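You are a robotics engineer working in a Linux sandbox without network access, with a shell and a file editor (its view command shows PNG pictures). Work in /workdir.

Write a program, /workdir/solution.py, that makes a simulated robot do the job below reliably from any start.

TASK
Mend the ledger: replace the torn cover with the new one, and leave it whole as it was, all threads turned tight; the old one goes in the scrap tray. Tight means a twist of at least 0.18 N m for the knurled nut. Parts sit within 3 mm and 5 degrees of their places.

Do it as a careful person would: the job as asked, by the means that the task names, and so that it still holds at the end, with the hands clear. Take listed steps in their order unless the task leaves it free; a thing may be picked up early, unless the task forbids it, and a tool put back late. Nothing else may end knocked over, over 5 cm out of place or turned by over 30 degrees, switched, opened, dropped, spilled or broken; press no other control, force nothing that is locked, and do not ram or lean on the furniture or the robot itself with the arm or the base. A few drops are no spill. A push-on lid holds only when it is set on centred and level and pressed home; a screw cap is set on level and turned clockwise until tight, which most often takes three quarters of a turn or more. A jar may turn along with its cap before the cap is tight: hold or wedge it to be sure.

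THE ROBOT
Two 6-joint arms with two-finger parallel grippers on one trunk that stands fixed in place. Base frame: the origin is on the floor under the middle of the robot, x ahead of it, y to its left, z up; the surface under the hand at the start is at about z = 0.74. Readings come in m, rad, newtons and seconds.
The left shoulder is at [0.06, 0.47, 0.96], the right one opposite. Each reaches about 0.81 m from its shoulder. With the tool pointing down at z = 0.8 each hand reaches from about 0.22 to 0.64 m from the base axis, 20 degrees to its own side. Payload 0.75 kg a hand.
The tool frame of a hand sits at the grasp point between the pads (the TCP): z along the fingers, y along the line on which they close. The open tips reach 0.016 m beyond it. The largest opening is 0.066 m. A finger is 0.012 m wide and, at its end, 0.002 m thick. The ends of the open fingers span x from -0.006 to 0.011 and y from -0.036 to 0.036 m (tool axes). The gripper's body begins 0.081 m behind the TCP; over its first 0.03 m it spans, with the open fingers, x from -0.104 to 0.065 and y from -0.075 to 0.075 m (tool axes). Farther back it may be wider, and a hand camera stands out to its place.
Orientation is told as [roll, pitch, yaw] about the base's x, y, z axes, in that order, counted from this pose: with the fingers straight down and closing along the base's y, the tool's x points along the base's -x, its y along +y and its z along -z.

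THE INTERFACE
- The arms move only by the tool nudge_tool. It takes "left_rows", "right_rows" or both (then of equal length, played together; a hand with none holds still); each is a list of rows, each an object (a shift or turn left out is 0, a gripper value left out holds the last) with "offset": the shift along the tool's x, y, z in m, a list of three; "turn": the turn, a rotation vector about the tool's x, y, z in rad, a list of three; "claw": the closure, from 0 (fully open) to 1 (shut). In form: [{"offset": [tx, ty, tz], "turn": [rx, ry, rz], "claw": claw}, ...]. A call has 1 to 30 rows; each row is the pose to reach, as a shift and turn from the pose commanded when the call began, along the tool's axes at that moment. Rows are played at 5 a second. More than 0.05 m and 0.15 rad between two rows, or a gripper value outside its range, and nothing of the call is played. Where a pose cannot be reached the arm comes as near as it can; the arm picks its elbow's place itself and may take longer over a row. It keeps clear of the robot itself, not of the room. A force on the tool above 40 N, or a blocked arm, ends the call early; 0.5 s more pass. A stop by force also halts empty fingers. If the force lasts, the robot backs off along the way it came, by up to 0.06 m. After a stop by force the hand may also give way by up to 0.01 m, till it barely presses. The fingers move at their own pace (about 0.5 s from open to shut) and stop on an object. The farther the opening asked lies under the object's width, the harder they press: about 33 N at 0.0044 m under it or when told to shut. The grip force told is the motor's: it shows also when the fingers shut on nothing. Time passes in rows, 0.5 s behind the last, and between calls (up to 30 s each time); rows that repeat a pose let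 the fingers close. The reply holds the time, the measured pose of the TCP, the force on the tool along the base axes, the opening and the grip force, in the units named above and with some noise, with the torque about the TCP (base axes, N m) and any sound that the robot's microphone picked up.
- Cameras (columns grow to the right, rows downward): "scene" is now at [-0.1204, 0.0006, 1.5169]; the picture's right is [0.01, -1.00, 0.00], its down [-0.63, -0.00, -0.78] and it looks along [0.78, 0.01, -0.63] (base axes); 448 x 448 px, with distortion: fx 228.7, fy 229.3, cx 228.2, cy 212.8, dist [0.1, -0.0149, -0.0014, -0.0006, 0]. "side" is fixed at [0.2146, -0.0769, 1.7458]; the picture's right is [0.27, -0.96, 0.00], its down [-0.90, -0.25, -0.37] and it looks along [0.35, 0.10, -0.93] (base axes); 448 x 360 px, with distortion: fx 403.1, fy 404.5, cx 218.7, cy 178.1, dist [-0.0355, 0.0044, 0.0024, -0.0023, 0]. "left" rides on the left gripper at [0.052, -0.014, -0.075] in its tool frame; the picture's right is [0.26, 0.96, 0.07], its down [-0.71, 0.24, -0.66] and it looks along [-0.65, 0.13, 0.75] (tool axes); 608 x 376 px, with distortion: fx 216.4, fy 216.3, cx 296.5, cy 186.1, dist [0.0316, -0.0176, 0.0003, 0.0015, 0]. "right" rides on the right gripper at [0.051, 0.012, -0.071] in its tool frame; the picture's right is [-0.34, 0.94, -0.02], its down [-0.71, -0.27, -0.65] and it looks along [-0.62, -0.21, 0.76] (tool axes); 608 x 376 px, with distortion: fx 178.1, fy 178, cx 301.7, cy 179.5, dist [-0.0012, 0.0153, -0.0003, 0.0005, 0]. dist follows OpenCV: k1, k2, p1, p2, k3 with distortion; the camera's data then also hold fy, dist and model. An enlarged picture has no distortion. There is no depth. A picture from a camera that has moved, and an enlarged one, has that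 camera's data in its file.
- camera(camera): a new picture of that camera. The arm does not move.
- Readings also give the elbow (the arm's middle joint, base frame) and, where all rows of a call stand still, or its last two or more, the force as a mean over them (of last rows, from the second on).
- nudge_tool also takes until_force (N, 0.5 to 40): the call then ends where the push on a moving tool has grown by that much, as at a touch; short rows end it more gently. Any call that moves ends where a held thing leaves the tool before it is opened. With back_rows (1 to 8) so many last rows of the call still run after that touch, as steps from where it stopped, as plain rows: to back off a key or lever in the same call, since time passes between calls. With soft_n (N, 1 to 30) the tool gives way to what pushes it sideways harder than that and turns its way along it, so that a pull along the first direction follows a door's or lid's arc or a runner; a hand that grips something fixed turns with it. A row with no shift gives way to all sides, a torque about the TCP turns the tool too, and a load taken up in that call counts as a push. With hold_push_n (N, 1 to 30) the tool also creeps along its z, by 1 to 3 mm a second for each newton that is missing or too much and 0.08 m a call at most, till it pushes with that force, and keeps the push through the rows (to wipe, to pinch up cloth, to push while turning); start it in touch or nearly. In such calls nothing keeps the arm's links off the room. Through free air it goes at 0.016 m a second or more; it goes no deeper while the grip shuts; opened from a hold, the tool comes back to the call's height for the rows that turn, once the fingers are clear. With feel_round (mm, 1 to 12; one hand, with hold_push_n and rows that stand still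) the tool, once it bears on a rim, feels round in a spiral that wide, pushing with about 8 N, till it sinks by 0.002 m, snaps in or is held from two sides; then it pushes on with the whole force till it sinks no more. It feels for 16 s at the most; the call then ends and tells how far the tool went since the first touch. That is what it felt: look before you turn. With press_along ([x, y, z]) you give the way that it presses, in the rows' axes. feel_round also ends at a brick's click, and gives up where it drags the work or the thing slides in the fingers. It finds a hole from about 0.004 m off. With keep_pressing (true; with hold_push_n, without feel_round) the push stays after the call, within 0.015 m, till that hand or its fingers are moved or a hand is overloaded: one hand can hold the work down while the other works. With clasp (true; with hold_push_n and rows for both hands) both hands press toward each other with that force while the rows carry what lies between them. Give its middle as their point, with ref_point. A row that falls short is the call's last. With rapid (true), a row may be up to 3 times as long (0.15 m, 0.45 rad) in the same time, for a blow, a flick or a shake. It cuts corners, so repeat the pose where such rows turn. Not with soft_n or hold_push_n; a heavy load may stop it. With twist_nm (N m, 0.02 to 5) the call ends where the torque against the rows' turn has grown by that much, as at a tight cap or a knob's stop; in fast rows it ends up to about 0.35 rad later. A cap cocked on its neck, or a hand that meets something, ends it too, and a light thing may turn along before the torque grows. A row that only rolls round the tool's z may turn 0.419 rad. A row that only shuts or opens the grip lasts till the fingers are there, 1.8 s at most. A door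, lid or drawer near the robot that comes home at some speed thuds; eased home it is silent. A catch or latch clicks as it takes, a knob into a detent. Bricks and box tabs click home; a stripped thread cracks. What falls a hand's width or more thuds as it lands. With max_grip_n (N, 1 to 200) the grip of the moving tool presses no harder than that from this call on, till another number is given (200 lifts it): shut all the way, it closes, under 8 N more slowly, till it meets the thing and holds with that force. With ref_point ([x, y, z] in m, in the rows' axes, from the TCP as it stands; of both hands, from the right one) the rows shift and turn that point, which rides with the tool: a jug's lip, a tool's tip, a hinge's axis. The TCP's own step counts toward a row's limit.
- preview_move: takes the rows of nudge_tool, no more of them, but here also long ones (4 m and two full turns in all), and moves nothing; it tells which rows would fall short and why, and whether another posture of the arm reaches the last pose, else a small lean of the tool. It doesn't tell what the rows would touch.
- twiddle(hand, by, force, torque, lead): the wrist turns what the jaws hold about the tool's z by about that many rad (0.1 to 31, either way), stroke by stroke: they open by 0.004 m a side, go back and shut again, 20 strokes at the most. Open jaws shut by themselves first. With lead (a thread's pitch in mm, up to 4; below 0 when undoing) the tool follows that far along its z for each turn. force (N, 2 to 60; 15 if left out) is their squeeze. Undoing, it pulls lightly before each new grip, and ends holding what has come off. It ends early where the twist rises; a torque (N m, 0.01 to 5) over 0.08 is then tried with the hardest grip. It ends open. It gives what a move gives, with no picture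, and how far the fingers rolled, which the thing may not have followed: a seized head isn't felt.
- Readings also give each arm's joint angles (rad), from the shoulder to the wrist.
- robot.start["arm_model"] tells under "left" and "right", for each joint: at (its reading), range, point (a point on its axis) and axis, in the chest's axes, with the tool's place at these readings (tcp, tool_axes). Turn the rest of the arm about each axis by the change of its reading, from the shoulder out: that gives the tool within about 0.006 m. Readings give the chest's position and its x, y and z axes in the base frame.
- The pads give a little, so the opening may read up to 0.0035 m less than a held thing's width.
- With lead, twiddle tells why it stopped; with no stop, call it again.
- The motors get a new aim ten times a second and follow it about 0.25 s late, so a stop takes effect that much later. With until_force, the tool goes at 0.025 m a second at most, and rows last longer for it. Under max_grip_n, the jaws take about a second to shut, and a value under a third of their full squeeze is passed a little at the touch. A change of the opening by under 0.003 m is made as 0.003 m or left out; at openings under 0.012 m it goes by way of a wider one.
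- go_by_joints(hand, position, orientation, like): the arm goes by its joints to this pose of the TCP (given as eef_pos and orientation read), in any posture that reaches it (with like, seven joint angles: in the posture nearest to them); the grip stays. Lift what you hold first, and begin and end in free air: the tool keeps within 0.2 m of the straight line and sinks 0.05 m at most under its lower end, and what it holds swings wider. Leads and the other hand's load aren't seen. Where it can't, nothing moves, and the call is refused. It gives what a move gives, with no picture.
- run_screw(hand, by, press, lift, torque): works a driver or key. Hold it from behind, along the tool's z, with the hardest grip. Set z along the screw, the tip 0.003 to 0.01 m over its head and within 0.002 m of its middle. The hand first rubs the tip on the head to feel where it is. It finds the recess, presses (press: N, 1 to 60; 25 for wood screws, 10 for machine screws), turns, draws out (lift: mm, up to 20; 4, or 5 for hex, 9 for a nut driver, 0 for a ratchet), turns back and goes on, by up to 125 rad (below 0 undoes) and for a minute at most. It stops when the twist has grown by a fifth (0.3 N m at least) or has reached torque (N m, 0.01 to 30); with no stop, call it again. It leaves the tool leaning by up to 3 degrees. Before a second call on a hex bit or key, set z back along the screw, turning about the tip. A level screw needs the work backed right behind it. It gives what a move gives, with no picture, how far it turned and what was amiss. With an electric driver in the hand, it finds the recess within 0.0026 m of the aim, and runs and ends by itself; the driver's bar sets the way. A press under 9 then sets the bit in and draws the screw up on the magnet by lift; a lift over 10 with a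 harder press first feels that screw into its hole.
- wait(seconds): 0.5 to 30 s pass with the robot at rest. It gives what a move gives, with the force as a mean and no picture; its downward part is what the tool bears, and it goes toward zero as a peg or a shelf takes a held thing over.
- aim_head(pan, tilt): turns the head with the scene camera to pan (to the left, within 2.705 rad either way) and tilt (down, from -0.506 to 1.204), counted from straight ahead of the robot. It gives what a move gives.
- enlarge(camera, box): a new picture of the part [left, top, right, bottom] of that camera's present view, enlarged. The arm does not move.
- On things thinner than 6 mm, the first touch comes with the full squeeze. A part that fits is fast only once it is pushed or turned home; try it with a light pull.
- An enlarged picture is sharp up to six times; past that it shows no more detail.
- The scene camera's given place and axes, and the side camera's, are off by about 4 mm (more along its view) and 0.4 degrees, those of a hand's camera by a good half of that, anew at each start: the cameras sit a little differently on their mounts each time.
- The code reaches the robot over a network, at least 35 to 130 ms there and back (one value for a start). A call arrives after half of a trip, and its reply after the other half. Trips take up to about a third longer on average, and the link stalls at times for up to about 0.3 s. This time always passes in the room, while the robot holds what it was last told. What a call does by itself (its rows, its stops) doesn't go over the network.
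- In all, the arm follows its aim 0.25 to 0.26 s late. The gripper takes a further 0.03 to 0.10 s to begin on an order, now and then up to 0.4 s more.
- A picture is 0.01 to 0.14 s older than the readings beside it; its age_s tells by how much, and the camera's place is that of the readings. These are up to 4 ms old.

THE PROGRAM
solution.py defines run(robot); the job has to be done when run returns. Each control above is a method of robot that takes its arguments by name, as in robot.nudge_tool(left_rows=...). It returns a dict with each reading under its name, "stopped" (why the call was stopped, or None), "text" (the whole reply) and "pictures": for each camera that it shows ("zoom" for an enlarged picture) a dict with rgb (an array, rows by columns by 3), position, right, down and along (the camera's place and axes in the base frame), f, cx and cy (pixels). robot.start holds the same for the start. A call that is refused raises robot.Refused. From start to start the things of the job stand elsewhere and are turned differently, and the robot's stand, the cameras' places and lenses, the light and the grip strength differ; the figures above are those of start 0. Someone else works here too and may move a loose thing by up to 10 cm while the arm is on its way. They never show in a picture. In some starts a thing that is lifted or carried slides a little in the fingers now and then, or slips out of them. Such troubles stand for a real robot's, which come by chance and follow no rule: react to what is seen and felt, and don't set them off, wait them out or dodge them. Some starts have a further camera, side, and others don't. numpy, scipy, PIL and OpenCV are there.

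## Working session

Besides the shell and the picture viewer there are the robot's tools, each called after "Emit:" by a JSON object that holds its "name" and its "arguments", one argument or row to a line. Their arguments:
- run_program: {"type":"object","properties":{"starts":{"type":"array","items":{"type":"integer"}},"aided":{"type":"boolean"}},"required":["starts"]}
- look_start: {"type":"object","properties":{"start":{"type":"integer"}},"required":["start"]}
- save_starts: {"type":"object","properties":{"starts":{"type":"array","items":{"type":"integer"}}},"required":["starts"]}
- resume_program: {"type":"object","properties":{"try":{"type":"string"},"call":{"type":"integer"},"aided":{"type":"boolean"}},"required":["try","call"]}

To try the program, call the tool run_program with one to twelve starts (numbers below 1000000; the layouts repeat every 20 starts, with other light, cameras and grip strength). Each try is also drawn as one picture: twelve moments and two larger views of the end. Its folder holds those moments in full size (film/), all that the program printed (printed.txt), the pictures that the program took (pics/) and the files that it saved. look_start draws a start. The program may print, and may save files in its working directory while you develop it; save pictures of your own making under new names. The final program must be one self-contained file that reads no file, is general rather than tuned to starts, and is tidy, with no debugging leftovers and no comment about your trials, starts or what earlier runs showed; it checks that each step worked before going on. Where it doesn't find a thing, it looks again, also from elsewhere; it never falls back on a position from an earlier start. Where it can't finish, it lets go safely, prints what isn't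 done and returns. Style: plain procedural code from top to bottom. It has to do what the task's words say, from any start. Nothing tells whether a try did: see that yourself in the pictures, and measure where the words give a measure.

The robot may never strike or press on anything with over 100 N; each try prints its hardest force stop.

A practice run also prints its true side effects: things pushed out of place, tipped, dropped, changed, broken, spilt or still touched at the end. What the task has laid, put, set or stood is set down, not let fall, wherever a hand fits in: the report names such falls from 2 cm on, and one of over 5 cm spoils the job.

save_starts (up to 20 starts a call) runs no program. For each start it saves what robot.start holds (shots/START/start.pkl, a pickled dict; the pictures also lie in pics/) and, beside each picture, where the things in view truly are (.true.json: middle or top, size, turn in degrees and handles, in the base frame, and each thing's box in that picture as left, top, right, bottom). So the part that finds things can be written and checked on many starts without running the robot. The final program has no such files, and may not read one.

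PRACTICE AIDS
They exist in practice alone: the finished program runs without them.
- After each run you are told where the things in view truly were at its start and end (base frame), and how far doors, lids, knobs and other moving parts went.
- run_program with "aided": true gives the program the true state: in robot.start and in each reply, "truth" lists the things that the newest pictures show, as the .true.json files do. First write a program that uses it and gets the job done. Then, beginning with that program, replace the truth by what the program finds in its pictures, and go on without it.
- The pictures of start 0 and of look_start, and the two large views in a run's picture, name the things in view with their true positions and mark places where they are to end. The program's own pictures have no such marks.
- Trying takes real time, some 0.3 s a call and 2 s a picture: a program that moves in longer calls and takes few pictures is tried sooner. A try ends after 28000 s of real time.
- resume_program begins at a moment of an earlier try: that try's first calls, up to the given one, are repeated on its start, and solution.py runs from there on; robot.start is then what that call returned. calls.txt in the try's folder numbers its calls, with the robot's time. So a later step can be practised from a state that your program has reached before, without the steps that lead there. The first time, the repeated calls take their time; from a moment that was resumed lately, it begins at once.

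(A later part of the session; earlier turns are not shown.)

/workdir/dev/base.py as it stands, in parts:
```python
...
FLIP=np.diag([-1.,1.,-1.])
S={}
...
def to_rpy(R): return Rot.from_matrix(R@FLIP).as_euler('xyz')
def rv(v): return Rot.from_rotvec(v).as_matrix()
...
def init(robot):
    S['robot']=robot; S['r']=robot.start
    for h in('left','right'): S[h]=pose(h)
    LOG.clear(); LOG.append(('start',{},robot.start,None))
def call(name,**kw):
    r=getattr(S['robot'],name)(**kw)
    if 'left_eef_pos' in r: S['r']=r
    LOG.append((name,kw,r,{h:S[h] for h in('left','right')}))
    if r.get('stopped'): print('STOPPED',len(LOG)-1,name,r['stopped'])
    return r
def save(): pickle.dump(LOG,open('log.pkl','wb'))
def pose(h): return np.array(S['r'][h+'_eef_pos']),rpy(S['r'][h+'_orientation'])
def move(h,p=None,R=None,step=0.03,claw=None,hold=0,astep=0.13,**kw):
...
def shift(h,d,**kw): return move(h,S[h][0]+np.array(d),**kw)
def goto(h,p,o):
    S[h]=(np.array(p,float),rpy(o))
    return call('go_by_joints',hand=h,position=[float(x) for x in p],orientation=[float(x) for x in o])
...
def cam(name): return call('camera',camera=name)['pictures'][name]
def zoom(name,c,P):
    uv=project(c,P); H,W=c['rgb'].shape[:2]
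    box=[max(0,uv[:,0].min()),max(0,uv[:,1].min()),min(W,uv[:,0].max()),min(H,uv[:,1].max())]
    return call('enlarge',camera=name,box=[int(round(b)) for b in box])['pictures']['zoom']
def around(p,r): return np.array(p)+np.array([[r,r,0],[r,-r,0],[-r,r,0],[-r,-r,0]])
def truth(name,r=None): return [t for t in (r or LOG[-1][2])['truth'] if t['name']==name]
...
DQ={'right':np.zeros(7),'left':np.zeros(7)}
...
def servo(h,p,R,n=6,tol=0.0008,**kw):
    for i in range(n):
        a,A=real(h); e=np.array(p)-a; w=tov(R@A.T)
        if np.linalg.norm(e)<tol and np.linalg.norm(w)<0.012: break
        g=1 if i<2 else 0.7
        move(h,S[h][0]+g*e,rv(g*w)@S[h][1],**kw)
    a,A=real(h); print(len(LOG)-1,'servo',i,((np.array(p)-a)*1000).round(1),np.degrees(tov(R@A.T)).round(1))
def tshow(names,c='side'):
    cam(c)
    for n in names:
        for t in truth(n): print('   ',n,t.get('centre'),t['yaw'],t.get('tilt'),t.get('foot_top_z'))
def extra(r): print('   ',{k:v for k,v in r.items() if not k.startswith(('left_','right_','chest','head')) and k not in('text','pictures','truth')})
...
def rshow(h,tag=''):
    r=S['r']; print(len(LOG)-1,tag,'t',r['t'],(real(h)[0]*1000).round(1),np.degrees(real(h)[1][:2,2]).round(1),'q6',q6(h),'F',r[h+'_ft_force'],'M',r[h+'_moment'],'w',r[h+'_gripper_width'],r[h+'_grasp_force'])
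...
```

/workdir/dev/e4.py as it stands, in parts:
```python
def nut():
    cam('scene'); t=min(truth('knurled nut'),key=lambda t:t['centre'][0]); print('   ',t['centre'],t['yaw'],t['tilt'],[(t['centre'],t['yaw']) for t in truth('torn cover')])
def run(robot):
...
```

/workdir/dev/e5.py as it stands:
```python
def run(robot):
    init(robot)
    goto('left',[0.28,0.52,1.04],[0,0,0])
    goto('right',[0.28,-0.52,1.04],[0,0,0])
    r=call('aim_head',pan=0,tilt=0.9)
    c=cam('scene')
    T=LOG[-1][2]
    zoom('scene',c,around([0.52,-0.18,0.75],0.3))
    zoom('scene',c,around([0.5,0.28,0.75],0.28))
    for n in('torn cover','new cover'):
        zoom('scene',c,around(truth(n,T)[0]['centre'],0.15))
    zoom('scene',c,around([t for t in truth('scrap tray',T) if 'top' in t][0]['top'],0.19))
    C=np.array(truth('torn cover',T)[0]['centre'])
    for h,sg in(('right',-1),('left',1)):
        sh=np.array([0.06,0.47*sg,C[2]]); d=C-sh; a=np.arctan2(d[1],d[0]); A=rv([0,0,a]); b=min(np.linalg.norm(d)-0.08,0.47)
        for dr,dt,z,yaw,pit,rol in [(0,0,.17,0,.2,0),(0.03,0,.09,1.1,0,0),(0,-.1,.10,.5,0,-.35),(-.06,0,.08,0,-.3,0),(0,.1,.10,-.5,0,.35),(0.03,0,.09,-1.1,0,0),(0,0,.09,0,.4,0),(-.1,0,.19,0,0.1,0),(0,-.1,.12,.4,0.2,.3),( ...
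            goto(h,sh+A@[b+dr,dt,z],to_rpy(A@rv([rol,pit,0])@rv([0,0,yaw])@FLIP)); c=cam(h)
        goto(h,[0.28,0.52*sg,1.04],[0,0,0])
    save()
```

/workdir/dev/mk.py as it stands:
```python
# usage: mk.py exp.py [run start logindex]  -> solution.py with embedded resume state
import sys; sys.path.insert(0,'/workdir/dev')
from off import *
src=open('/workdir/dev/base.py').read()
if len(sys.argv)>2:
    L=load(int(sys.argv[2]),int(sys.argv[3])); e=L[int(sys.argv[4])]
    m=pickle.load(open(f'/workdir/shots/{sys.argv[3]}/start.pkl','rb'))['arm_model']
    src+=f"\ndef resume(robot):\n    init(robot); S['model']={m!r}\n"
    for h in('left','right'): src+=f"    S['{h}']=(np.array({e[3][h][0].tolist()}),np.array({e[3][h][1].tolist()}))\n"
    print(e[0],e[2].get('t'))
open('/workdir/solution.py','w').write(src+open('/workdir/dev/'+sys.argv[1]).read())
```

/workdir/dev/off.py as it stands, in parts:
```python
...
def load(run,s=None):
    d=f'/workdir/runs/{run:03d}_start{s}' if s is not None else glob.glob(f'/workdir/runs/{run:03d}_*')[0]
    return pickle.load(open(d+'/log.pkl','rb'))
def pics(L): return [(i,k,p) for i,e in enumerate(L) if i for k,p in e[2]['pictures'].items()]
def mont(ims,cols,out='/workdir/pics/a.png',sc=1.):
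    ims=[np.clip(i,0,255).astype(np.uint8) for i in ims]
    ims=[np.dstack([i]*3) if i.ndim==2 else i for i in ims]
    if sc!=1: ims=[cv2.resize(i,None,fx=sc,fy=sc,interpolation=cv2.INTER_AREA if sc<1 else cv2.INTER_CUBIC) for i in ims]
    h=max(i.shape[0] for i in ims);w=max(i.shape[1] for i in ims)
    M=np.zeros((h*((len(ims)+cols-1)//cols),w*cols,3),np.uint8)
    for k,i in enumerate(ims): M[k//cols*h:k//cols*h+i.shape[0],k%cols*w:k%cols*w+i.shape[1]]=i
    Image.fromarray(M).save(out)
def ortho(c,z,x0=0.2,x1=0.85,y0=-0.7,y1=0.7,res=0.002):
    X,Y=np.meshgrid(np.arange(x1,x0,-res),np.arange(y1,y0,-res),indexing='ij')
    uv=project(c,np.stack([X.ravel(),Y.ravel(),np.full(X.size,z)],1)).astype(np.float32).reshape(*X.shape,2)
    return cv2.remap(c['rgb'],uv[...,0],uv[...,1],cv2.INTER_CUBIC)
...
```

View /workdir/pics/a.png

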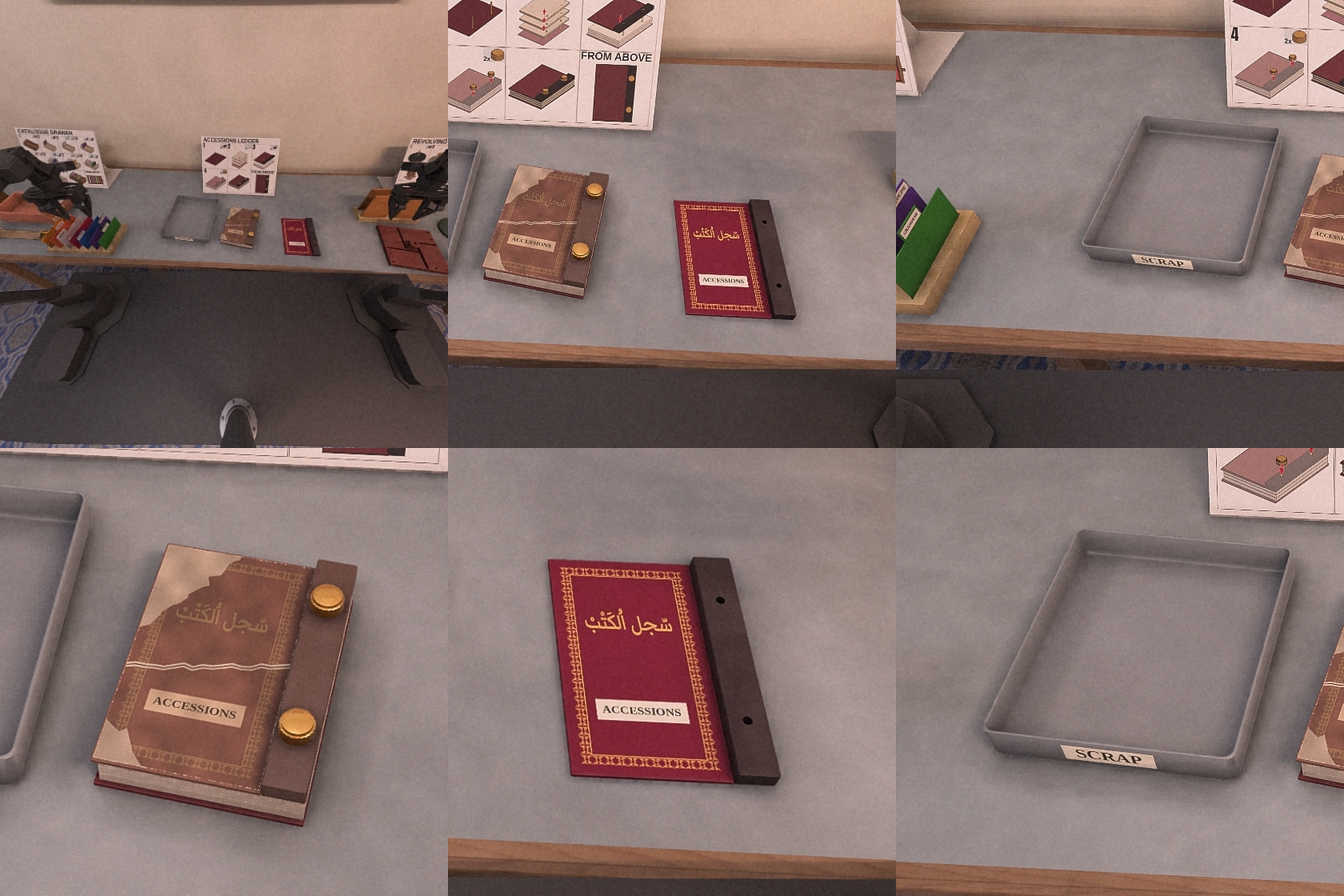

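View /workdir/pics/b.png

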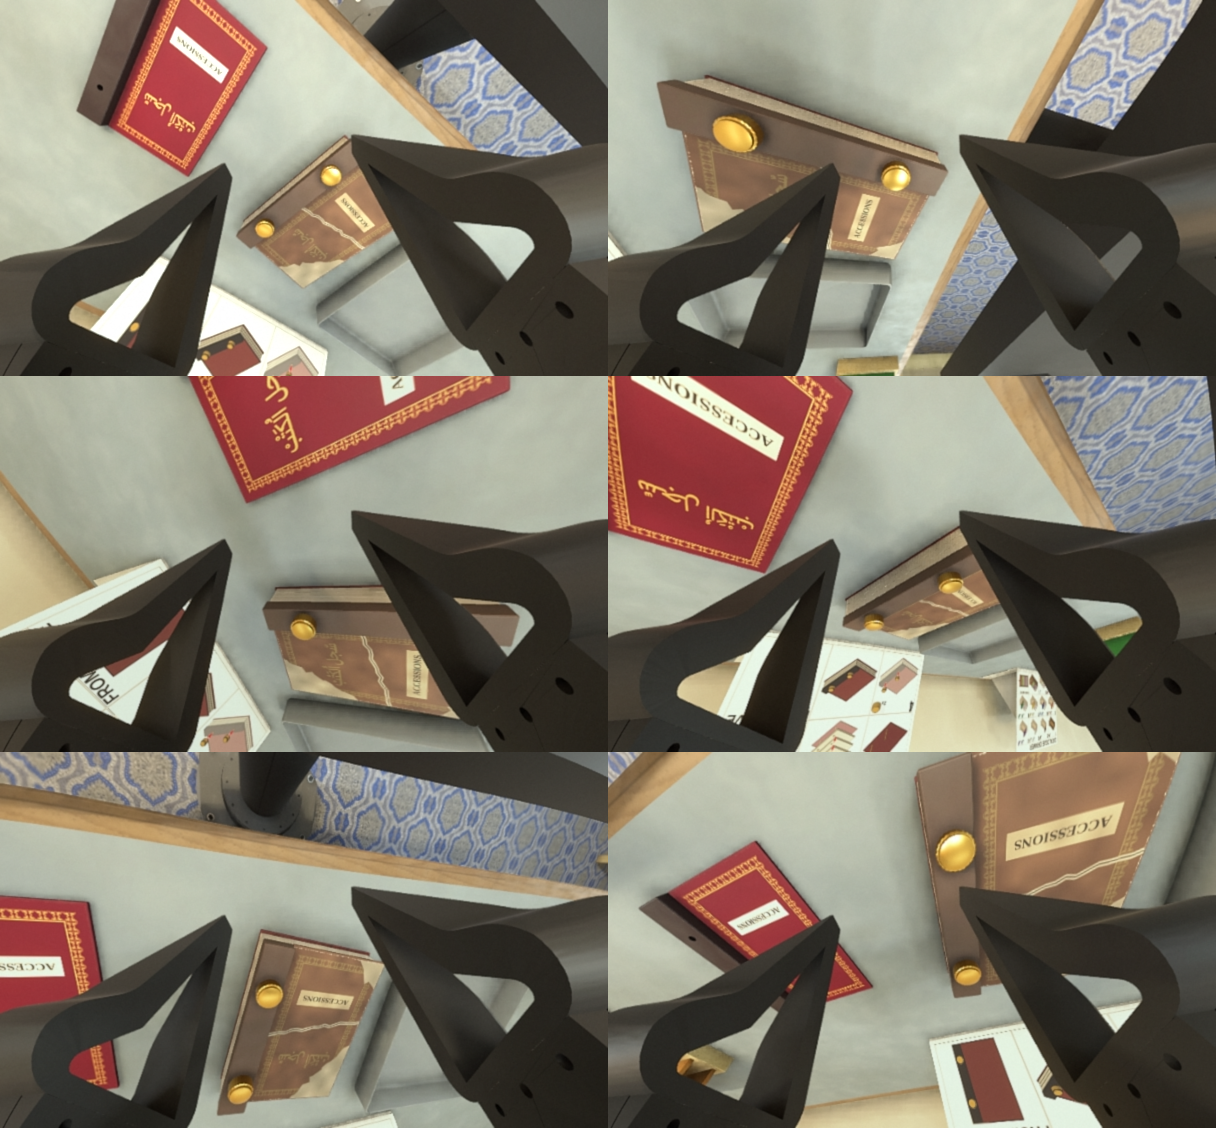

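```bash
cd /workdir && cat > dev/t.py <<'E'
from off import *
ims=[]
for s in range(20):
    L=load(4 if s<10 else 9,s); P=pics(L); T=L[P[0][0]][2]['truth']
    g=lambda n:[t for t in T if t['name']==n]
    tr=[t for t in g('scrap tray') if 'top' in t][0]
    z=g('new cover')[0]['foot_top_z'][0]
    im=ortho(P[0][2],z,0.2,0.8,-0.65,0.65,0.004)
    for k in (1,2):
        j=ortho(P[k][2],z,0.2,0.8,-0.65,0.65,0.004); m=j.sum(2)>0; im[m]=j[m]
    px=lambda x,y:(int((0.65-y)/0.004),int((0.8-x)/0.004))
    for sg in(1,-1): cv2.circle(im,px(0.06,.47*sg),int(.59/.004),(0,255,0) if sg<0 else (0,0,255),1)
    cv2.putText(im,str(s),(5,15),0,0.5,(255,255,0),1)
    ims.append(im)
    r=[round(float(np.hypot(n['centre'][0]-.06,n['centre'][1]+.47)),3) for n in g('knurled nut')]
    rl=[round(float(np.hypot(n['centre'][0]-.06,n['centre'][1]-.47)),3) for n in g('knurled nut')]
    print(s,g('torn cover')[0]['centre'][:2],g('torn cover')[0]['yaw']+90,'new',g('new cover')[0]['centre'][:2],g('new cover')[0]['yaw']+90,'tray',tr['top'][:2],tr['size'],tr['yaw'],'r',r,rl, 'rtray',round(float(np.hypot(tr['top'][0]-.06,tr['top'][1]+.47)),2))
mont(ims,4)
E
cd dev && python t.py
```

```text
0 [0.547, -0.125] 11.0 new [0.577, -0.276] 5.0 tray [0.544, 0.266] [0.211, 0.292] -95.0 r [0.511, 0.635] [0.8, 0.858] rtray 0.88
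1 [0.448, -0.148] -23.0 new [0.499, -0.337] 6.0 tray [0.491, 0.244] [0.23, 0.289] -102.0 r [0.415, 0.483] [0.72, 0.823] rtray 0.83
2 [0.519, -0.246] 11.0 new [0.616, -0.31] -12.0 tray [0.484, 0.165] [0.205, 0.268] -66.0 r [0.435, 0.56] [0.89, 0.934] rtray 0.76
3 [0.493, -0.123] 14.0 new [0.497, -0.22] 21.0 tray [0.462, 0.215] [0.201, 0.255] -71.0 r [0.469, 0.593] [0.776, 0.822] rtray 0.79
4 [0.414, -0.066] 8.0 new [0.452, -0.14] 17.0 tray [0.434, 0.426] [0.212, 0.272] -62.0 r [0.451, 0.55] [0.676, 0.725] rtray 0.97
5 [0.462, -0.11] 6.0 new [0.495, -0.151] 1.0 tray [0.462, 0.22] [0.222, 0.276] -72.0 r [0.45, 0.56] [0.737, 0.794] rtray 0.8
6 [0.437, -0.03] 16.0 new [0.434, -0.175] 15.0 tray [0.567, 0.321] [0.217, 0.279] -100.0 r [0.494, 0.603] [0.667, 0.708] rtray 0.94
7 [0.436, -0.129] 12.0 new [0.456, -0.306] 9.0 tray [0.489, 0.216] [0.211, 0.282] -89.0 r [0.42, 0.538] [0.751, 0.791] rtray 0.81
8 [0.427, -0.059] 8.0 new [0.532, -0.136] 17.0 tray [0.417, 0.276] [0.206, 0.265] -77.0 r [0.459, 0.567] [0.68, 0.733] rtray 0.83
9 [0.47, -0.127] -6.0 new [0.445, -0.33] 11.0 tray [0.535, 0.224] [0.225, 0.255] -70.0 r [0.447, 0.54] [0.738, 0.811] rtray 0.84
10 [0.497, -0.111] -8.0 new [0.476, -0.186] -21.0 tray [0.547, 0.135] [0.207, 0.263] 172.0 r [0.48, 0.568] [0.733, 0.812] rtray 0.78
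11 [0.452, 0.029] 5.0 new [0.461, -0.142] 5.0 tray [0.553, 0.345] [0.213, 0.266] -81.0 r [0.541, 0.637] [0.611, 0.683] rtray 0.95
12 [0.453, -0.012] -13.0 new [0.408, -0.293] -3.0 tray [0.511, 0.241] [0.23, 0.267] -98.0 r [0.522, 0.582] [0.617, 0.706] rtray 0.84
13 [0.421, -0.034] 14.0 new [0.56, -0.306] 14.0 tray [0.407, 0.254] [0.231, 0.29] -88.0 r [0.479, 0.585] [0.66, 0.703] rtray 0.8
14 [0.423, -0.015] -13.0 new [0.457, -0.093] -2.0 tray [0.554, 0.241] [0.201, 0.258] -112.0 r [0.505, 0.56] [0.605, 0.688] rtray 0.87
15 [0.467, -0.163] -52.0 new [0.446, -0.294] -14.0 tray [0.525, 0.177] [0.225, 0.276] -102.0 r [0.452, 0.455] [0.703, 0.818] rtray 0.8
16 [0.449, -0.043] -15.0 new [0.456, -0.226] 6.0 tray [0.449, 0.289] [0.227, 0.26] -98.0 r [0.489, 0.556] [0.639, 0.736] rtray 0.85
17 [0.515, -0.082] -7.0 new [0.612, -0.277] 23.0 tray [0.518, 0.233] [0.206, 0.271] -61.0 r [0.509, 0.6] [0.719, 0.804] rtray 0.84
18 [0.478, -0.203] -26.0 new [0.51, -0.333] -30.0 tray [0.465, 0.159] [0.221, 0.294] -119.0 r [0.41, 0.483] [0.779, 0.878] rtray 0.75
19 [0.423, 0.062] -3.0 new [0.58, -0.249] 7.0 tray [0.481, 0.324] [0.228, 0.268] -84.0 r [0.56, 0.628] [0.553, 0.634] rtray 0.9
```

View /workdir/pics/a.png

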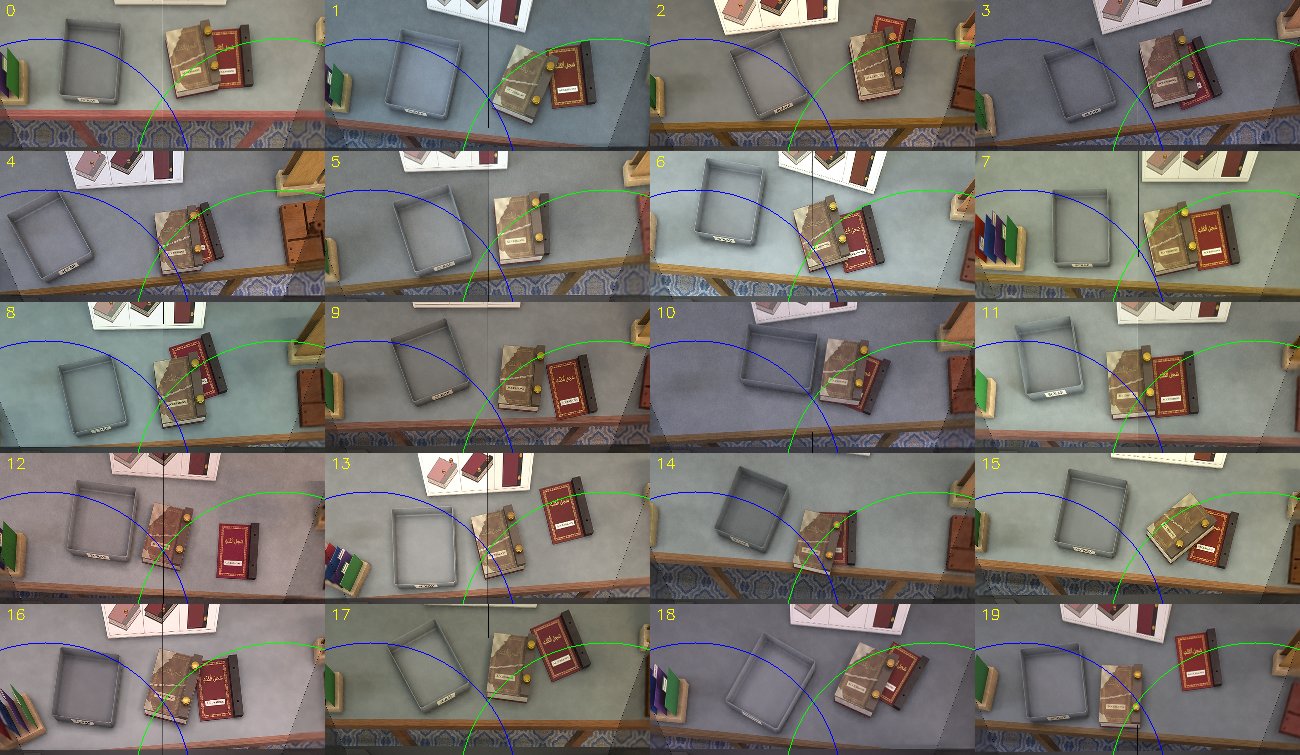

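```bash
cd /workdir && cat > dev/t.py <<'E'
from off import *
L=load(8,7); P=pics(L)
print([(i,k) for i,k,p in P])
mont([p['rgb'] for _,k,p in P if k!='side'][-8:],2)
L=load(5,7); P=pics(L)
print([(i,k) for i,k,p in P][:10])
mont([p['rgb'] for _,k,p in P if k=='zoom'][:2],2,out='/workdir/pics/b.png',sc=1.6)
E
cd dev && python t.py; ls ../runs/008_start7 ../runs/008_start7/film
```

```text
[(3, 'right'), (9, 'scene'), (10, 'right'), (12, 'right'), (13, 'zoom'), (15, 'right'), (16, 'zoom'), (17, 'scene'), (18, 'zoom'), (39, 'scene'), (40, 'right'), (42, 'scene'), (45, 'scene'), (48, 'scene'), (51, 'scene'), (54, 'scene'), (57, 'scene'), (60, 'scene'), (63, 'scene'), (66, 'scene'), (77, 'scene')]
[(3, 'side'), (4, 'zoom'), (5, 'zoom'), (6, 'zoom'), (7, 'zoom'), (8, 'zoom'), (9, 'zoom'), (10, 'zoom'), (11, 'zoom'), (13, 'right')]
../runs/008_start7:
calls.txt
film
film.png
log.pkl
pics
printed.txt
solution.py

../runs/008_start7/film:
00_0s.png
01_19s.png
02_45s.png
03_80s.png
04_107s.png
05_127s.png
06_145s.png
07_157s.png
08_166s.png
09_193s.png
10_219s.png
11_231s.png
```

View /workdir/pics/a.png

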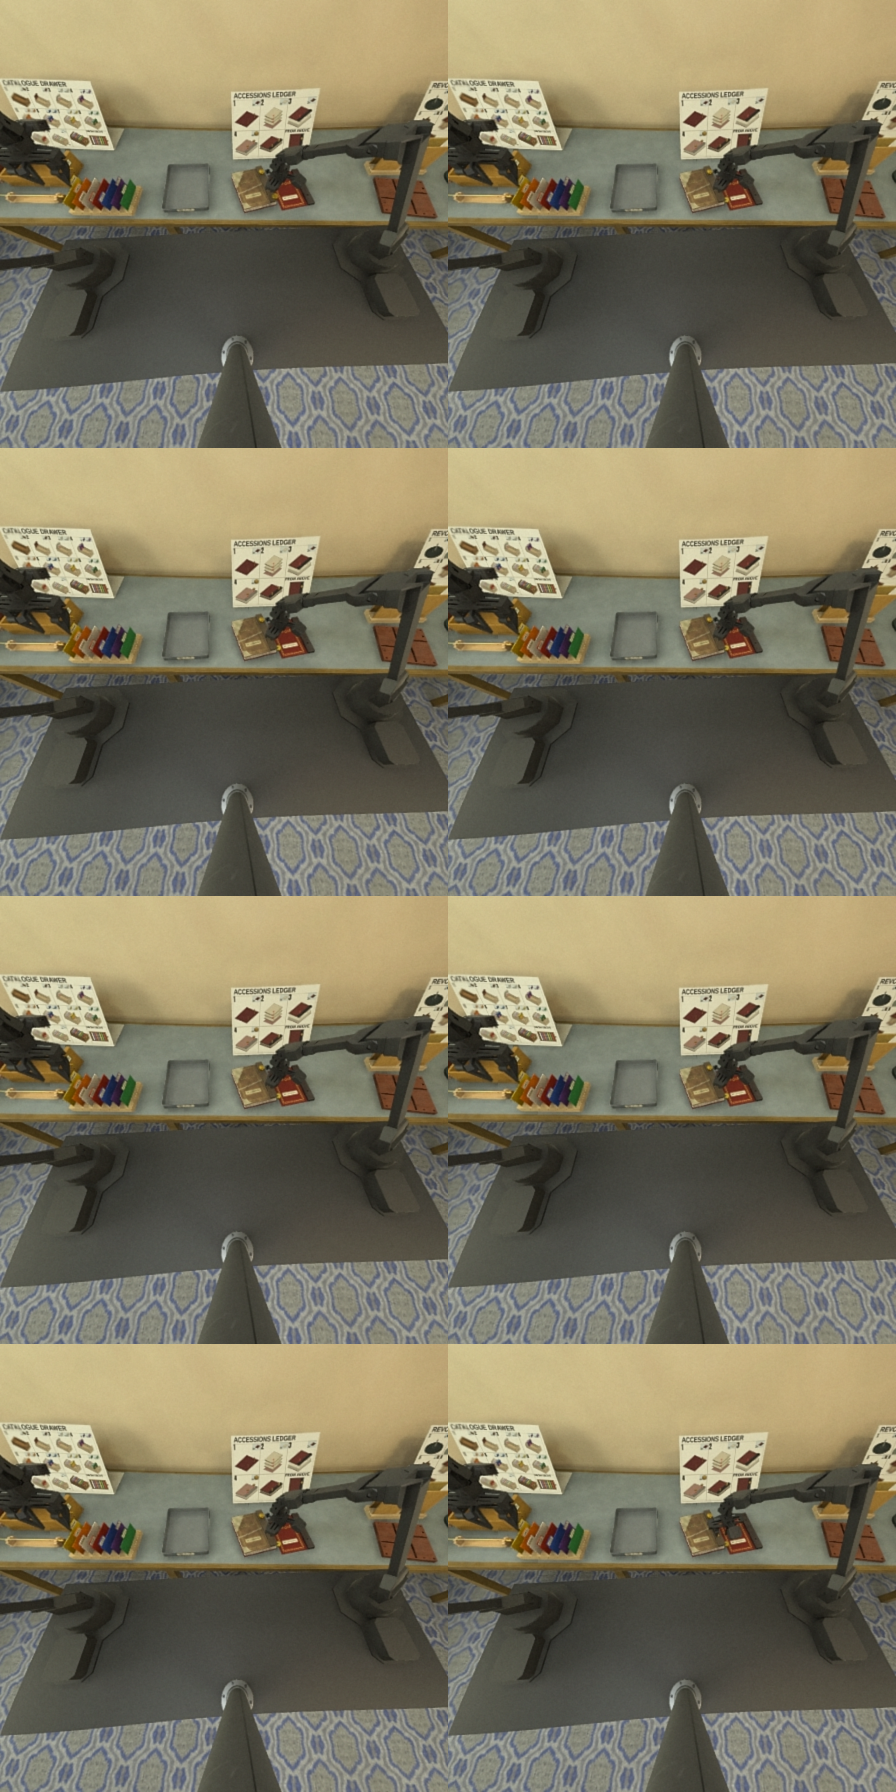

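View /workdir/pics/b.png

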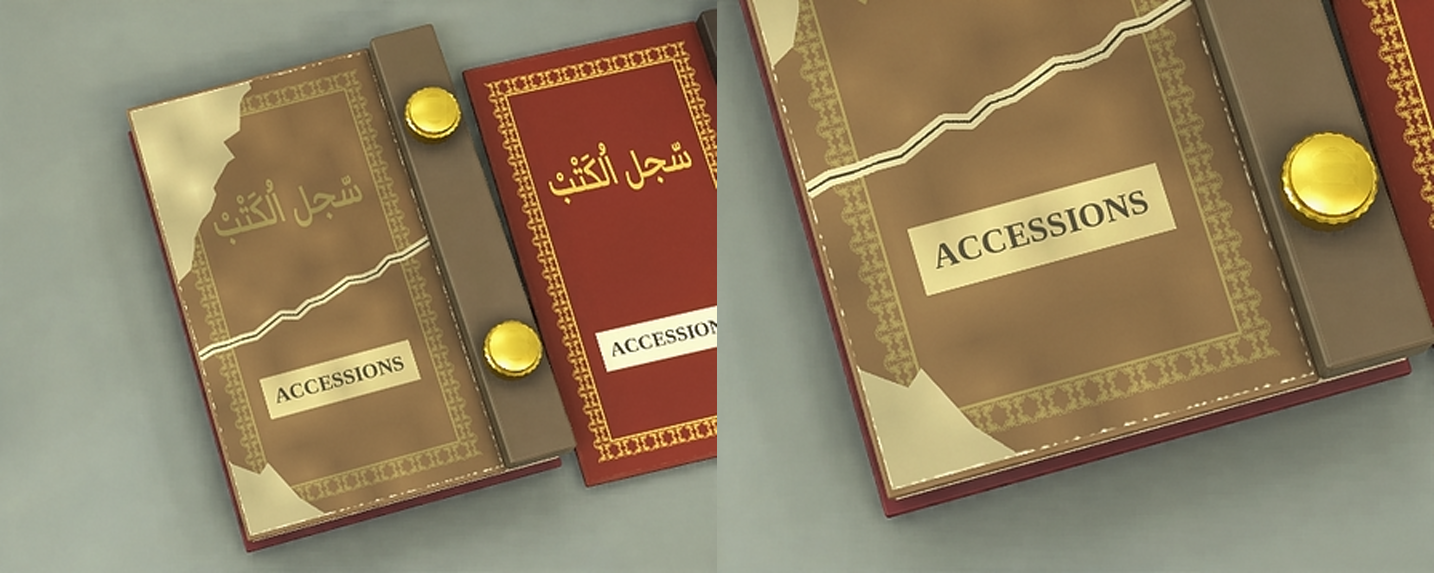

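```bash
cd /workdir && cat > dev/t.py <<'E'
from off import *
L=load(8,7); P={i:p for i,k,p in pics(L)}
ims=[P[i]['rgb'] for i in (10,13,15,16)]
for f in ('04_107s','02_45s'):
    im=np.array(Image.open(f'/workdir/runs/008_start7/film/{f}.png').convert('RGB')); print(im.shape)
    ims.append(cv2.resize(im,(int(376*im.shape[1]/im.shape[0]),376)))
mont(ims,2)
E
cd dev && python t.py
```

```text
(400, 640, 3)
(400, 640, 3)
```

View /workdir/pics/a.png

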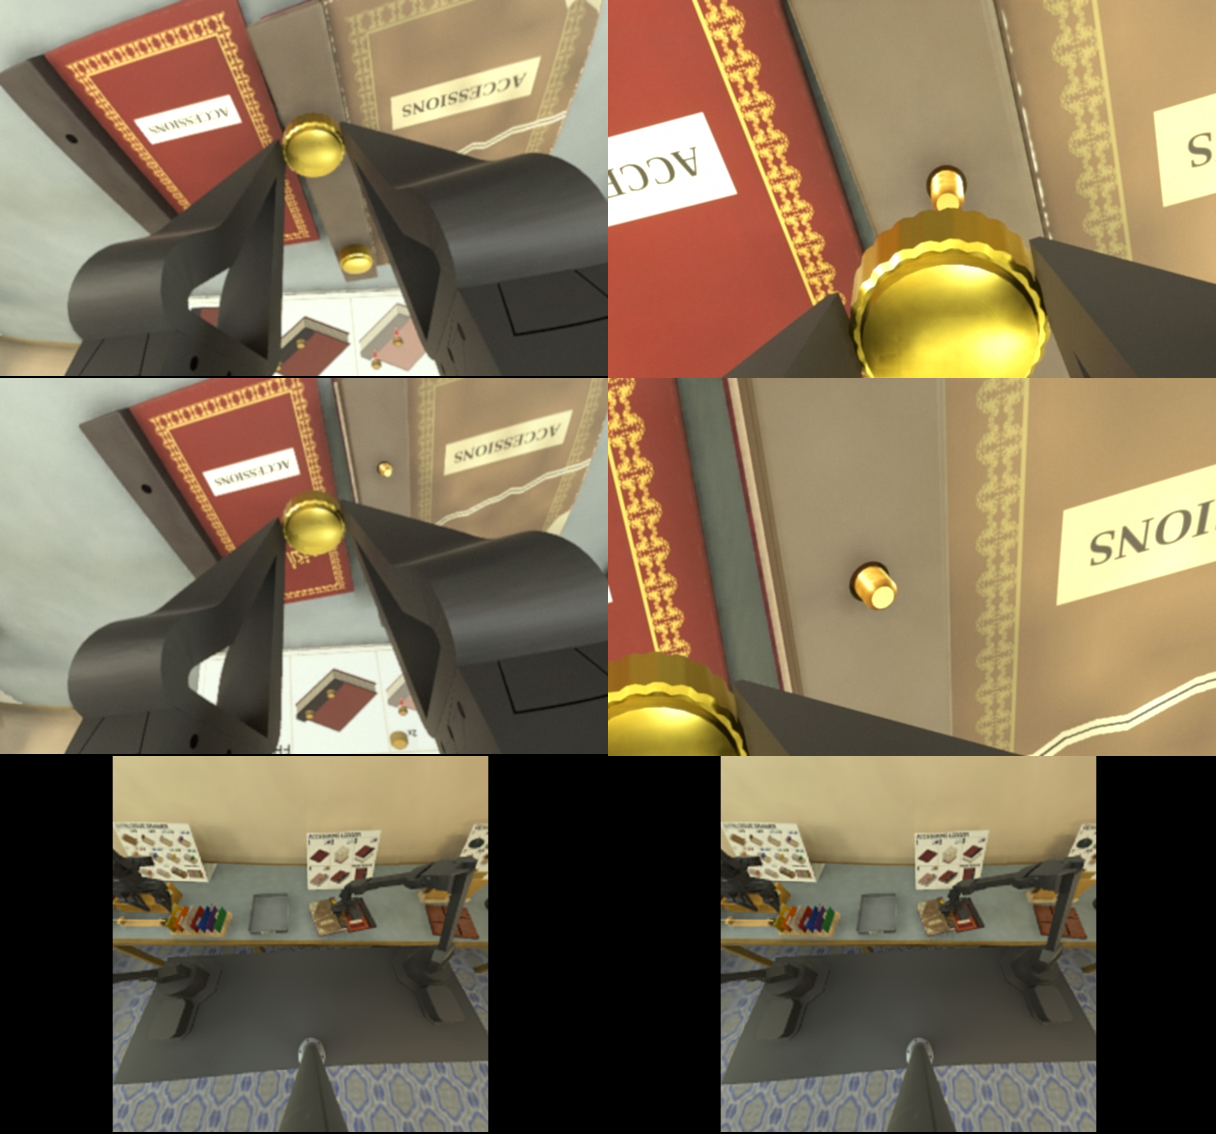

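```bash
cd /workdir && cat dev/e3.py dev/e4.py; python - <<'E'
import pickle,pprint
d=pickle.load(open('/workdir/shots/7/start.pkl','rb'))
pprint.pprint(d['arm_model']['right'],width=200)
print([k for k in d])
E
```

```text
def run(robot):
    init(robot); S['model']=robot.start['arm_model']
    DQ['right']=np.radians([-0.05,0.43,0,0.17,-1.54,1.77,-2.33])
    goto('left',[0.28,0.52,1.04],[0,0,0])
    h='right'; R=rpy([0,0,-2.2]); N=['knurled nut']
    goto(h,[0.387,-0.206,0.86],[0,0,-2.2])
    servo(h,[0.387,-0.206,0.83],R,claw=0.35)
    servo(h,[0.387,-0.206,0.800],R); cam(h); rshow(h)
    for k in range(12):
        r=roll(h,-5.7,claw=1,end=0.35,max_grip_n=200); rshow(h); cam('scene'); t=min(truth(N[0]),key=lambda t:t['centre'][0]); print('   ',t['centre'],t['yaw'],t['tilt']); cam(h)
        if t['tilt']>3 or abs(t['centre'][0]-0.387)>0.01: break
        r=roll(h,5.7)
        if k%2: shift(h,[0,0,0.002])
    save()
def nut():
    cam('scene'); t=min(truth('knurled nut'),key=lambda t:t['centre'][0]); print('   ',t['centre'],t['yaw'],t['tilt'],[(t['centre'],t['yaw']) for t in truth('torn cover')])
def run(robot):
    import os; print(os.getcwd(),os.path.exists('/workdir/dev/base.py'),list(robot.start)[-4:])
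    resume(robot); h='right'
    DQ['right']=np.radians([-0.05,0.43,0,0.17,-1.54,1.77,-2.33])
    roll(h,-2.4); shift(h,[0,0,0],claw=1); rshow(h); p0,R0=real(h); cam(h)
    for i in range(5): shift(h,[0,0,0.004]); rshow(h)
    nut(); cam(h)
    shift(h,[0,0,0.025]); rshow(h); c=cam(h); zoom(h,c,around(pose(h)[0]-[0,0,0.05],0.03))
    shift(h,[0,-0.05,0.0]); c=cam(h); zoom(h,c,around(pose(h)[0]+[0,0.05,-0.06],0.03))
    c=cam('scene'); zoom('scene',c,around([0.387,-0.206,0.79],0.08))
    shift(h,[0,0.05,0.0])
    servo(h,p0+[0.002,0,0.010],R0,n=10,tol=0.0006)
    for i in range(9): shift(h,[0,0,-0.002]); rshow(h)
    nut(); cam(h)
    shift(h,[0,0,0],claw=0.35); nut(); rshow(h)
    roll(h,-3.3)
    for k in range(8):
        r=roll(h,5.7,claw=1,twist_nm=0.3,step=0.3); rshow(h); extra(r); nut()
        if r['stopped']: break
        roll(h,-5.7,claw=0.35)
    shift(h,[0,0,0],hold=3); rshow(h)
    for k in range(8):
        r=roll(h,0.02); rshow(h); extra(r)
    nut()
    save()
{'at': [0.45675, -0.03124, 0.0, 1.72229, 0.00035, 1.47131, 0.45309],
 'axis': [[0.0, 0.0, 1.0], [-0.441, 0.8975, 0.0], [0.0, 0.0, 0.0], [-0.441, 0.8975, 0.0], [0.891, 0.4378, -0.1199], [-0.4409, 0.8975, 0.0004], [-0.0188, -0.0087, -0.9998]],
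 'point': [[0.06, -0.47, -0.048], [0.06, -0.47, 0.0], [0.06, -0.47, 0.0], [0.105, -0.4479, 0.3017], [0.2832, -0.3603, 0.2777], [0.3723, -0.3166, 0.2657], [0.3704, -0.3175, 0.161]],
 'range': [[-3.05433, 3.05433], [-1.81514, 1.22173], [0.0, 0.0], [0.03491, 3.10669], [-3.05433, 3.05433], [-1.8326, 2.19911], [-3.05433, 3.05433]],
 'slides': [False, False, False, False, False, False, False],
 'tcp': [0.3686, -0.3183, 0.066],
 'tool_axes': [[-0.9998, -0.0027, 0.018], [-0.0029, 1.0, -0.0087], [-0.018, -0.0087, -0.9998]]}
['stopped', 'text', 't', 'left_eef_pos', 'left_orientation', 'left_ft_force', 'left_moment', 'left_gripper_width', 'left_grasp_force', 'left_joint angles', 'left_elbow', 'right_eef_pos', 'right_orientation', 'right_ft_force', 'right_moment', 'right_gripper_width', 'right_grasp_force', 'right_joint angles', 'right_elbow', 'chest position', 'chest axes', 'head pan, tilt', 'pictures', 'arm_model']
```

```bash
cd /workdir && cat > dev/e6.py <<'E'
def cov(n='new cover'):
    cam('scene'); t=truth(n)[0]; print('   ',n,t['centre'],t['yaw'],t['tilt'],t['foot_top_z']); 
    s=t['size'][1]/0.225; A=rv([0,0,np.radians(t['yaw']+90)])
    return np.array(t['centre'])-A@[0,0.064*s,0.008*s],A,s
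def snap(h):
    c=cam('scene'); zoom('scene',c,around(pose(h)[0]+[0,0,0.05],0.15))
    c=cam('side'); zoom('side',c,around(pose(h)[0]+[0,0,0.05],0.15))
def run(robot):
    init(robot); S['model']=robot.start['arm_model']
    DQ['right']=np.radians([-0.05,0.43,0,0.17,-1.54,1.77,-2.33])
    goto('left',[0.28,0.52,1.04],[0,0,0])
    goto('right',[0.28,-0.52,1.04],[0,0,0])
    call('aim_head',pan=0,tilt=0.9)
    h='right'
    for off,pit in((0,0),(-0.04,-0.4),(-0.08,0)):
        o,A,s=cov(); R=A@rv([0,pit,0])@FLIP; p=o+A@[off,0,0.021]
        goto(h,p+[0,0,0.06],to_rpy(R))
        servo(h,p+[0,0,0.02],R,claw=0.1,n=3); servo(h,p,R,n=3); cam(h)
        shift(h,[0,0,0],claw=1); rshow(h)
        shift(h,[0,0,0.04],step=0.01); rshow(h); cov(); cam(h); snap(h)
        call('wait',seconds=3); cov()
        shift(h,[0,0,-0.04],step=0.01); shift(h,[0,0,0],claw=0.1); shift(h,[0,0,0.1])
        goto('right',[0.28,-0.52,1.04],[0,0,0])
    for pit in (0.5,0.3):
        Rr=rv([0,0,np.pi/2])@rv([0,-pit,0])@FLIP; Rl=rv([0,0,-np.pi/2])@rv([0,-pit,0])@FLIP
        goto('right',[0.42,-0.03,0.88],to_rpy(Rr)); snap('right')
        goto('left',[0.42,0.2,0.88],to_rpy(Rl))
        for y in (0.14,0.11,0.09,0.07,0.05,0.03):
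            r=move('left',[0.42,y,0.88],step=0.01); print(pit,y,pose('left')[0],pose('right')[0],S['r']['left_ft_force']); extra(r)
            if abs(pose('left')[0][1]-y)>0.012: print(r['text'][:400]); break
        snap('right'); cam('left')
        move('left',[0.42,0.25,0.88])
    save()
E
cd dev && python mk.py e6.py
```

```text
(no output)
```

Emit:
{"name": "run_program", "arguments": {
  "starts": [7],
  "aided": true
}}

```text
start 7: the program ran to its end; ended at 85 s after 100 calls; force stops 0; side effects: none; picture: runs/010_start7/film.png
truly, at the start (base frame, m): back board middle [0.436, -0.129, 0.759], turned -78.0 degrees; page section middle [0.437, -0.131, 0.739], turned -78.0 degrees; page section middle [0.437, -0.131, 0.748], turned -78.0 degrees; page section middle [0.437, -0.131, 0.757], turned -78.0 degrees; new cover middle [0.456, -0.306, 0.738], turned -81.0 degrees; knurled nut middle [0.387, -0.206, 0.787], turned -146.0 degrees; knurled nut middle [0.512, -0.179, 0.786], turned 20.0 degrees; torn cover middle [0.436, -0.129, 0.77], turned -78.0 degrees; scrap tray top [0.489, 0.216, 0.734], turned -89.0 degrees; scrap tray middle [0.489, 0.216, 0.746], turned -89.0 degrees; guide card middle [0.414, 0.466, 0.786], turned -93.0 degrees
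truly, at the end (base frame, m): back board middle [0.436, -0.129, 0.759], turned -78.0 degrees; page section middle [0.437, -0.13, 0.739], turned -78.0 degrees; page section middle [0.437, -0.13, 0.748], turned -78.0 degrees; page section middle [0.437, -0.13, 0.757], turned -78.0 degrees; new cover middle [0.464, -0.299, 0.738], turned -82.0 degrees; knurled nut middle [0.387, -0.205, 0.787], turned -146.0 degrees; knurled nut middle [0.512, -0.179, 0.786], turned 20.0 degrees; torn cover middle [0.436, -0.129, 0.77], turned -78.0 degrees; scrap tray top [0.489, 0.216, 0.734], turned -89.0 degrees; scrap tray middle [0.489, 0.216, 0.746], turned -89.0 degrees; guide card middle [0.414, 0.466, 0.786], turned -93.0 degrees; guide card middle [0.416, 0.504, 0.786], turned -93.0 degrees; guide card middle [0.419, 0.542, 0.786], turned -93.0 degrees; guide card middle [0.421, 0.579, 0.786], turned -93.0 degrees; guide stand middle [0.421, 0.579, 0.744], turned -93.0 degrees; guide card middle [0.423, 0.617, 0.786], turned -93.0 degrees
 [0.464, -0.301, 0.738] -82.0 0 [0.73, 0.747]
52 servo 2 [ 3.5 -0.2  2.3] [ 0.  -0.6 -0. ]
54 servo 2 [ 0.2 -0.  -0.5] [ 0.3 -0.1  0.1]
56  t 53.3 [ 395.1 -377.6  751.2] [0.2 0.1] q6 0.168 F [-1.7, 0.2, 3.8] M [-0.24, 0.13, -0.06] w 0.0337 31.1
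57  t 54.9 [ 389.5 -379.4  781.1] [-1.2 -0.4] q6 0.168 F [-1.9, 0.4, -8.1] M [-0.05, 0.01, -0.02] w 0.0337 31.4
    new cover [0.459, -0.3, 0.767] -82.0 1 [0.756, 0.777]
    new cover [0.459, -0.3, 0.767] -82.0 1 [0.756, 0.777]
0.5 0.14 [0.4158 0.1457 0.8717] [ 0.4152 -0.0346  0.8683] [-6.3, 5.2, 1.4]
    {'stopped': None, 't': 70.3, "left joints allow a turn about the tool's z of": [1.571, -4.363]}
0.5 0.11 [0.4171 0.1163 0.8709] [ 0.4152 -0.0346  0.8683] [-7.4, 6.3, 0.9]
    {'stopped': None, 't': 71.7, "left joints allow a turn about the tool's z of": [1.745, -4.189]}
0.5 0.09 [0.4176 0.0966 0.8707] [ 0.4152 -0.0346  0.8683] [-7.6, 6.1, 1.0]
    {'stopped': None, 't': 72.7, "left joints allow a turn about the tool's z of": [1.745, -4.189]}
0.5 0.07 [0.4172 0.0761 0.8702] [ 0.4152 -0.0346  0.8683] [-8.1, 6.9, 0.6]
    {'stopped': None, 't': 73.7, "left joints allow a turn about the tool's z of": [1.745, -4.189]}
0.5 0.05 [0.4268 0.0662 0.8705] [ 0.4231 -0.0413  0.8683] [-8.0, 12.7, 1.6]
    {'stopped': None, 't': 74.7, "left joints allow a turn about the tool's z of": [1.92, -4.189]}
t: 74.7
left_eef_pos: [0.4268, 0.0662, 0.8705]
left_orientation: [-0.019, -0.48, -1.536]
left_ft_force: [-8.0, 12.7, 1.6]
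left_moment: [-0.93, -0.07, -0.02]
left_gripper_width: 0.066
left_grasp_force: 0.1
left_joint angles: [0.703, 0.572, 0.0, 1.456, 0.489, 0.855, -1.115]
left_elbow: [0.2222, 0.3331, 1.1799]
right_eef_pos: [0.4231, -0.0413, 0.8683]
right_orientation: [0.023, -0.477, 1.538]
right_f
0.3 0.14 [0.4182 0.1457 0.8717] [ 0.4173 -0.0352  0.869 ] [-6.8, 6.5, 0.3]
    {'stopped': None, 't': 81.5, "left joints allow a turn about the tool's z of": [1.92, -4.014]}
0.3 0.11 [0.424  0.1235 0.8699] [ 0.4235 -0.0406  0.8683] [-7.9, 11.8, -0.2]
    {'stopped': None, 't': 82.9, "left joints allow a turn about the tool's z of": [1.92, -4.014]}
t: 82.9
left_eef_pos: [0.424, 0.1235, 0.8699]
left_orientation: [-0.017, -0.284, -1.548]
left_ft_force: [-7.9, 11.8, -0.2]
left_moment: [-0.77, -0.12, -0.05]
left_gripper_width: 0.066
left_grasp_force: 0.0
left_joint angles: [0.67, 0.508, 0.0, 1.518, 0.279, 0.965, -1.023]
left_elbow: [0.2149, 0.3469, 1.1929]
right_eef_pos: [0.4235, -0.0406, 0.8683]
right_orientation: [0.019, -0.278, 1.557]
right_f
```

```bash
cd /workdir && head -22 runs/010_start7/printed.txt; cat > dev/t.py <<'E'
from off import *
L=load(10,7); P=pics(L)
Z=[p['rgb'] for _,k,p in P if k=='zoom']
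mont(Z[2:4]+Z[6:10],3)
Z=[p['rgb'] for _,k,p in P if k in('left','right')]
mont([Z[1],Z[3],Z[5],Z[6]],2,out='/workdir/pics/b.png')
E
cd dev && python t.py
```

```text
    new cover [0.456, -0.306, 0.738] -81.0 0 [0.73, 0.747]
6 servo 1 [0.4 0.2 0. ] [-0.1 -0.1 -0.2]
9 servo 2 [1.3 0.2 1.4] [ 0.1 -0.2  0.2]
11  t 11.7 [ 464.8 -371.4  749.3] [-0.3 -0.4] q6 0.131 F [-6.5, -1.4, 3.0] M [-0.19, -0.12, -0.13] w 0.0337 30.8
12  t 13.3 [ 459.3 -372.8  775.8] [-1.9 -0.7] q6 0.133 F [-0.8, -0.3, -8.5] M [-0.01, -0.11, 0.07] w 0.0337 30.8
    new cover [0.449, -0.305, 0.765] -81.0 1 [0.754, 0.775]
    new cover [0.449, -0.305, 0.765] -81.0 1 [0.754, 0.775]
    new cover [0.456, -0.303, 0.738] -81.0 0 [0.73, 0.747]
29 servo 2 [ 1.3 -2.2  1.6] [ 0.   0.1 -0.3]
32 servo 2 [-1.4  2.6 -0.7] [ 0.3 -0.2  0.2]
34  t 32.7 [ 428.3 -377.3  751.5] [21.8  3.1] q6 1.051 F [-4.7, -1.9, 4.8] M [-0.04, -0.07, 0.1] w 0.0337 30.9
35  t 34.3 [ 424.  -377.1  780.6] [21.7  2.5] q6 0.611 F [4.5, 0.0, -8.6] M [-0.05, -0.04, 0.02] w 0.0337 31.1
    new cover [0.453, -0.302, 0.768] -81.0 0 [0.759, 0.778]
    new cover [0.453, -0.301, 0.769] -81.0 0 [0.76, 0.778]
    new cover [0.464, -0.301, 0.738] -82.0 0 [0.73, 0.747]
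52 servo 2 [ 3.5 -0.2  2.3] [ 0.  -0.6 -0. ]
54 servo 2 [ 0.2 -0.  -0.5] [ 0.3 -0.1  0.1]
56  t 53.3 [ 395.1 -377.6  751.2] [0.2 0.1] q6 0.168 F [-1.7, 0.2, 3.8] M [-0.24, 0.13, -0.06] w 0.0337 31.1
57  t 54.9 [ 389.5 -379.4  781.1] [-1.2 -0.4] q6 0.168 F [-1.9, 0.4, -8.1] M [-0.05, 0.01, -0.02] w 0.0337 31.4
    new cover [0.459, -0.3, 0.767] -82.0 1 [0.756, 0.777]
    new cover [0.459, -0.3, 0.767] -82.0 1 [0.756, 0.777]
0.5 0.14 [0.4158 0.1457 0.8717] [ 0.4152 -0.0346  0.8683] [-6.3, 5.2, 1.4]
```

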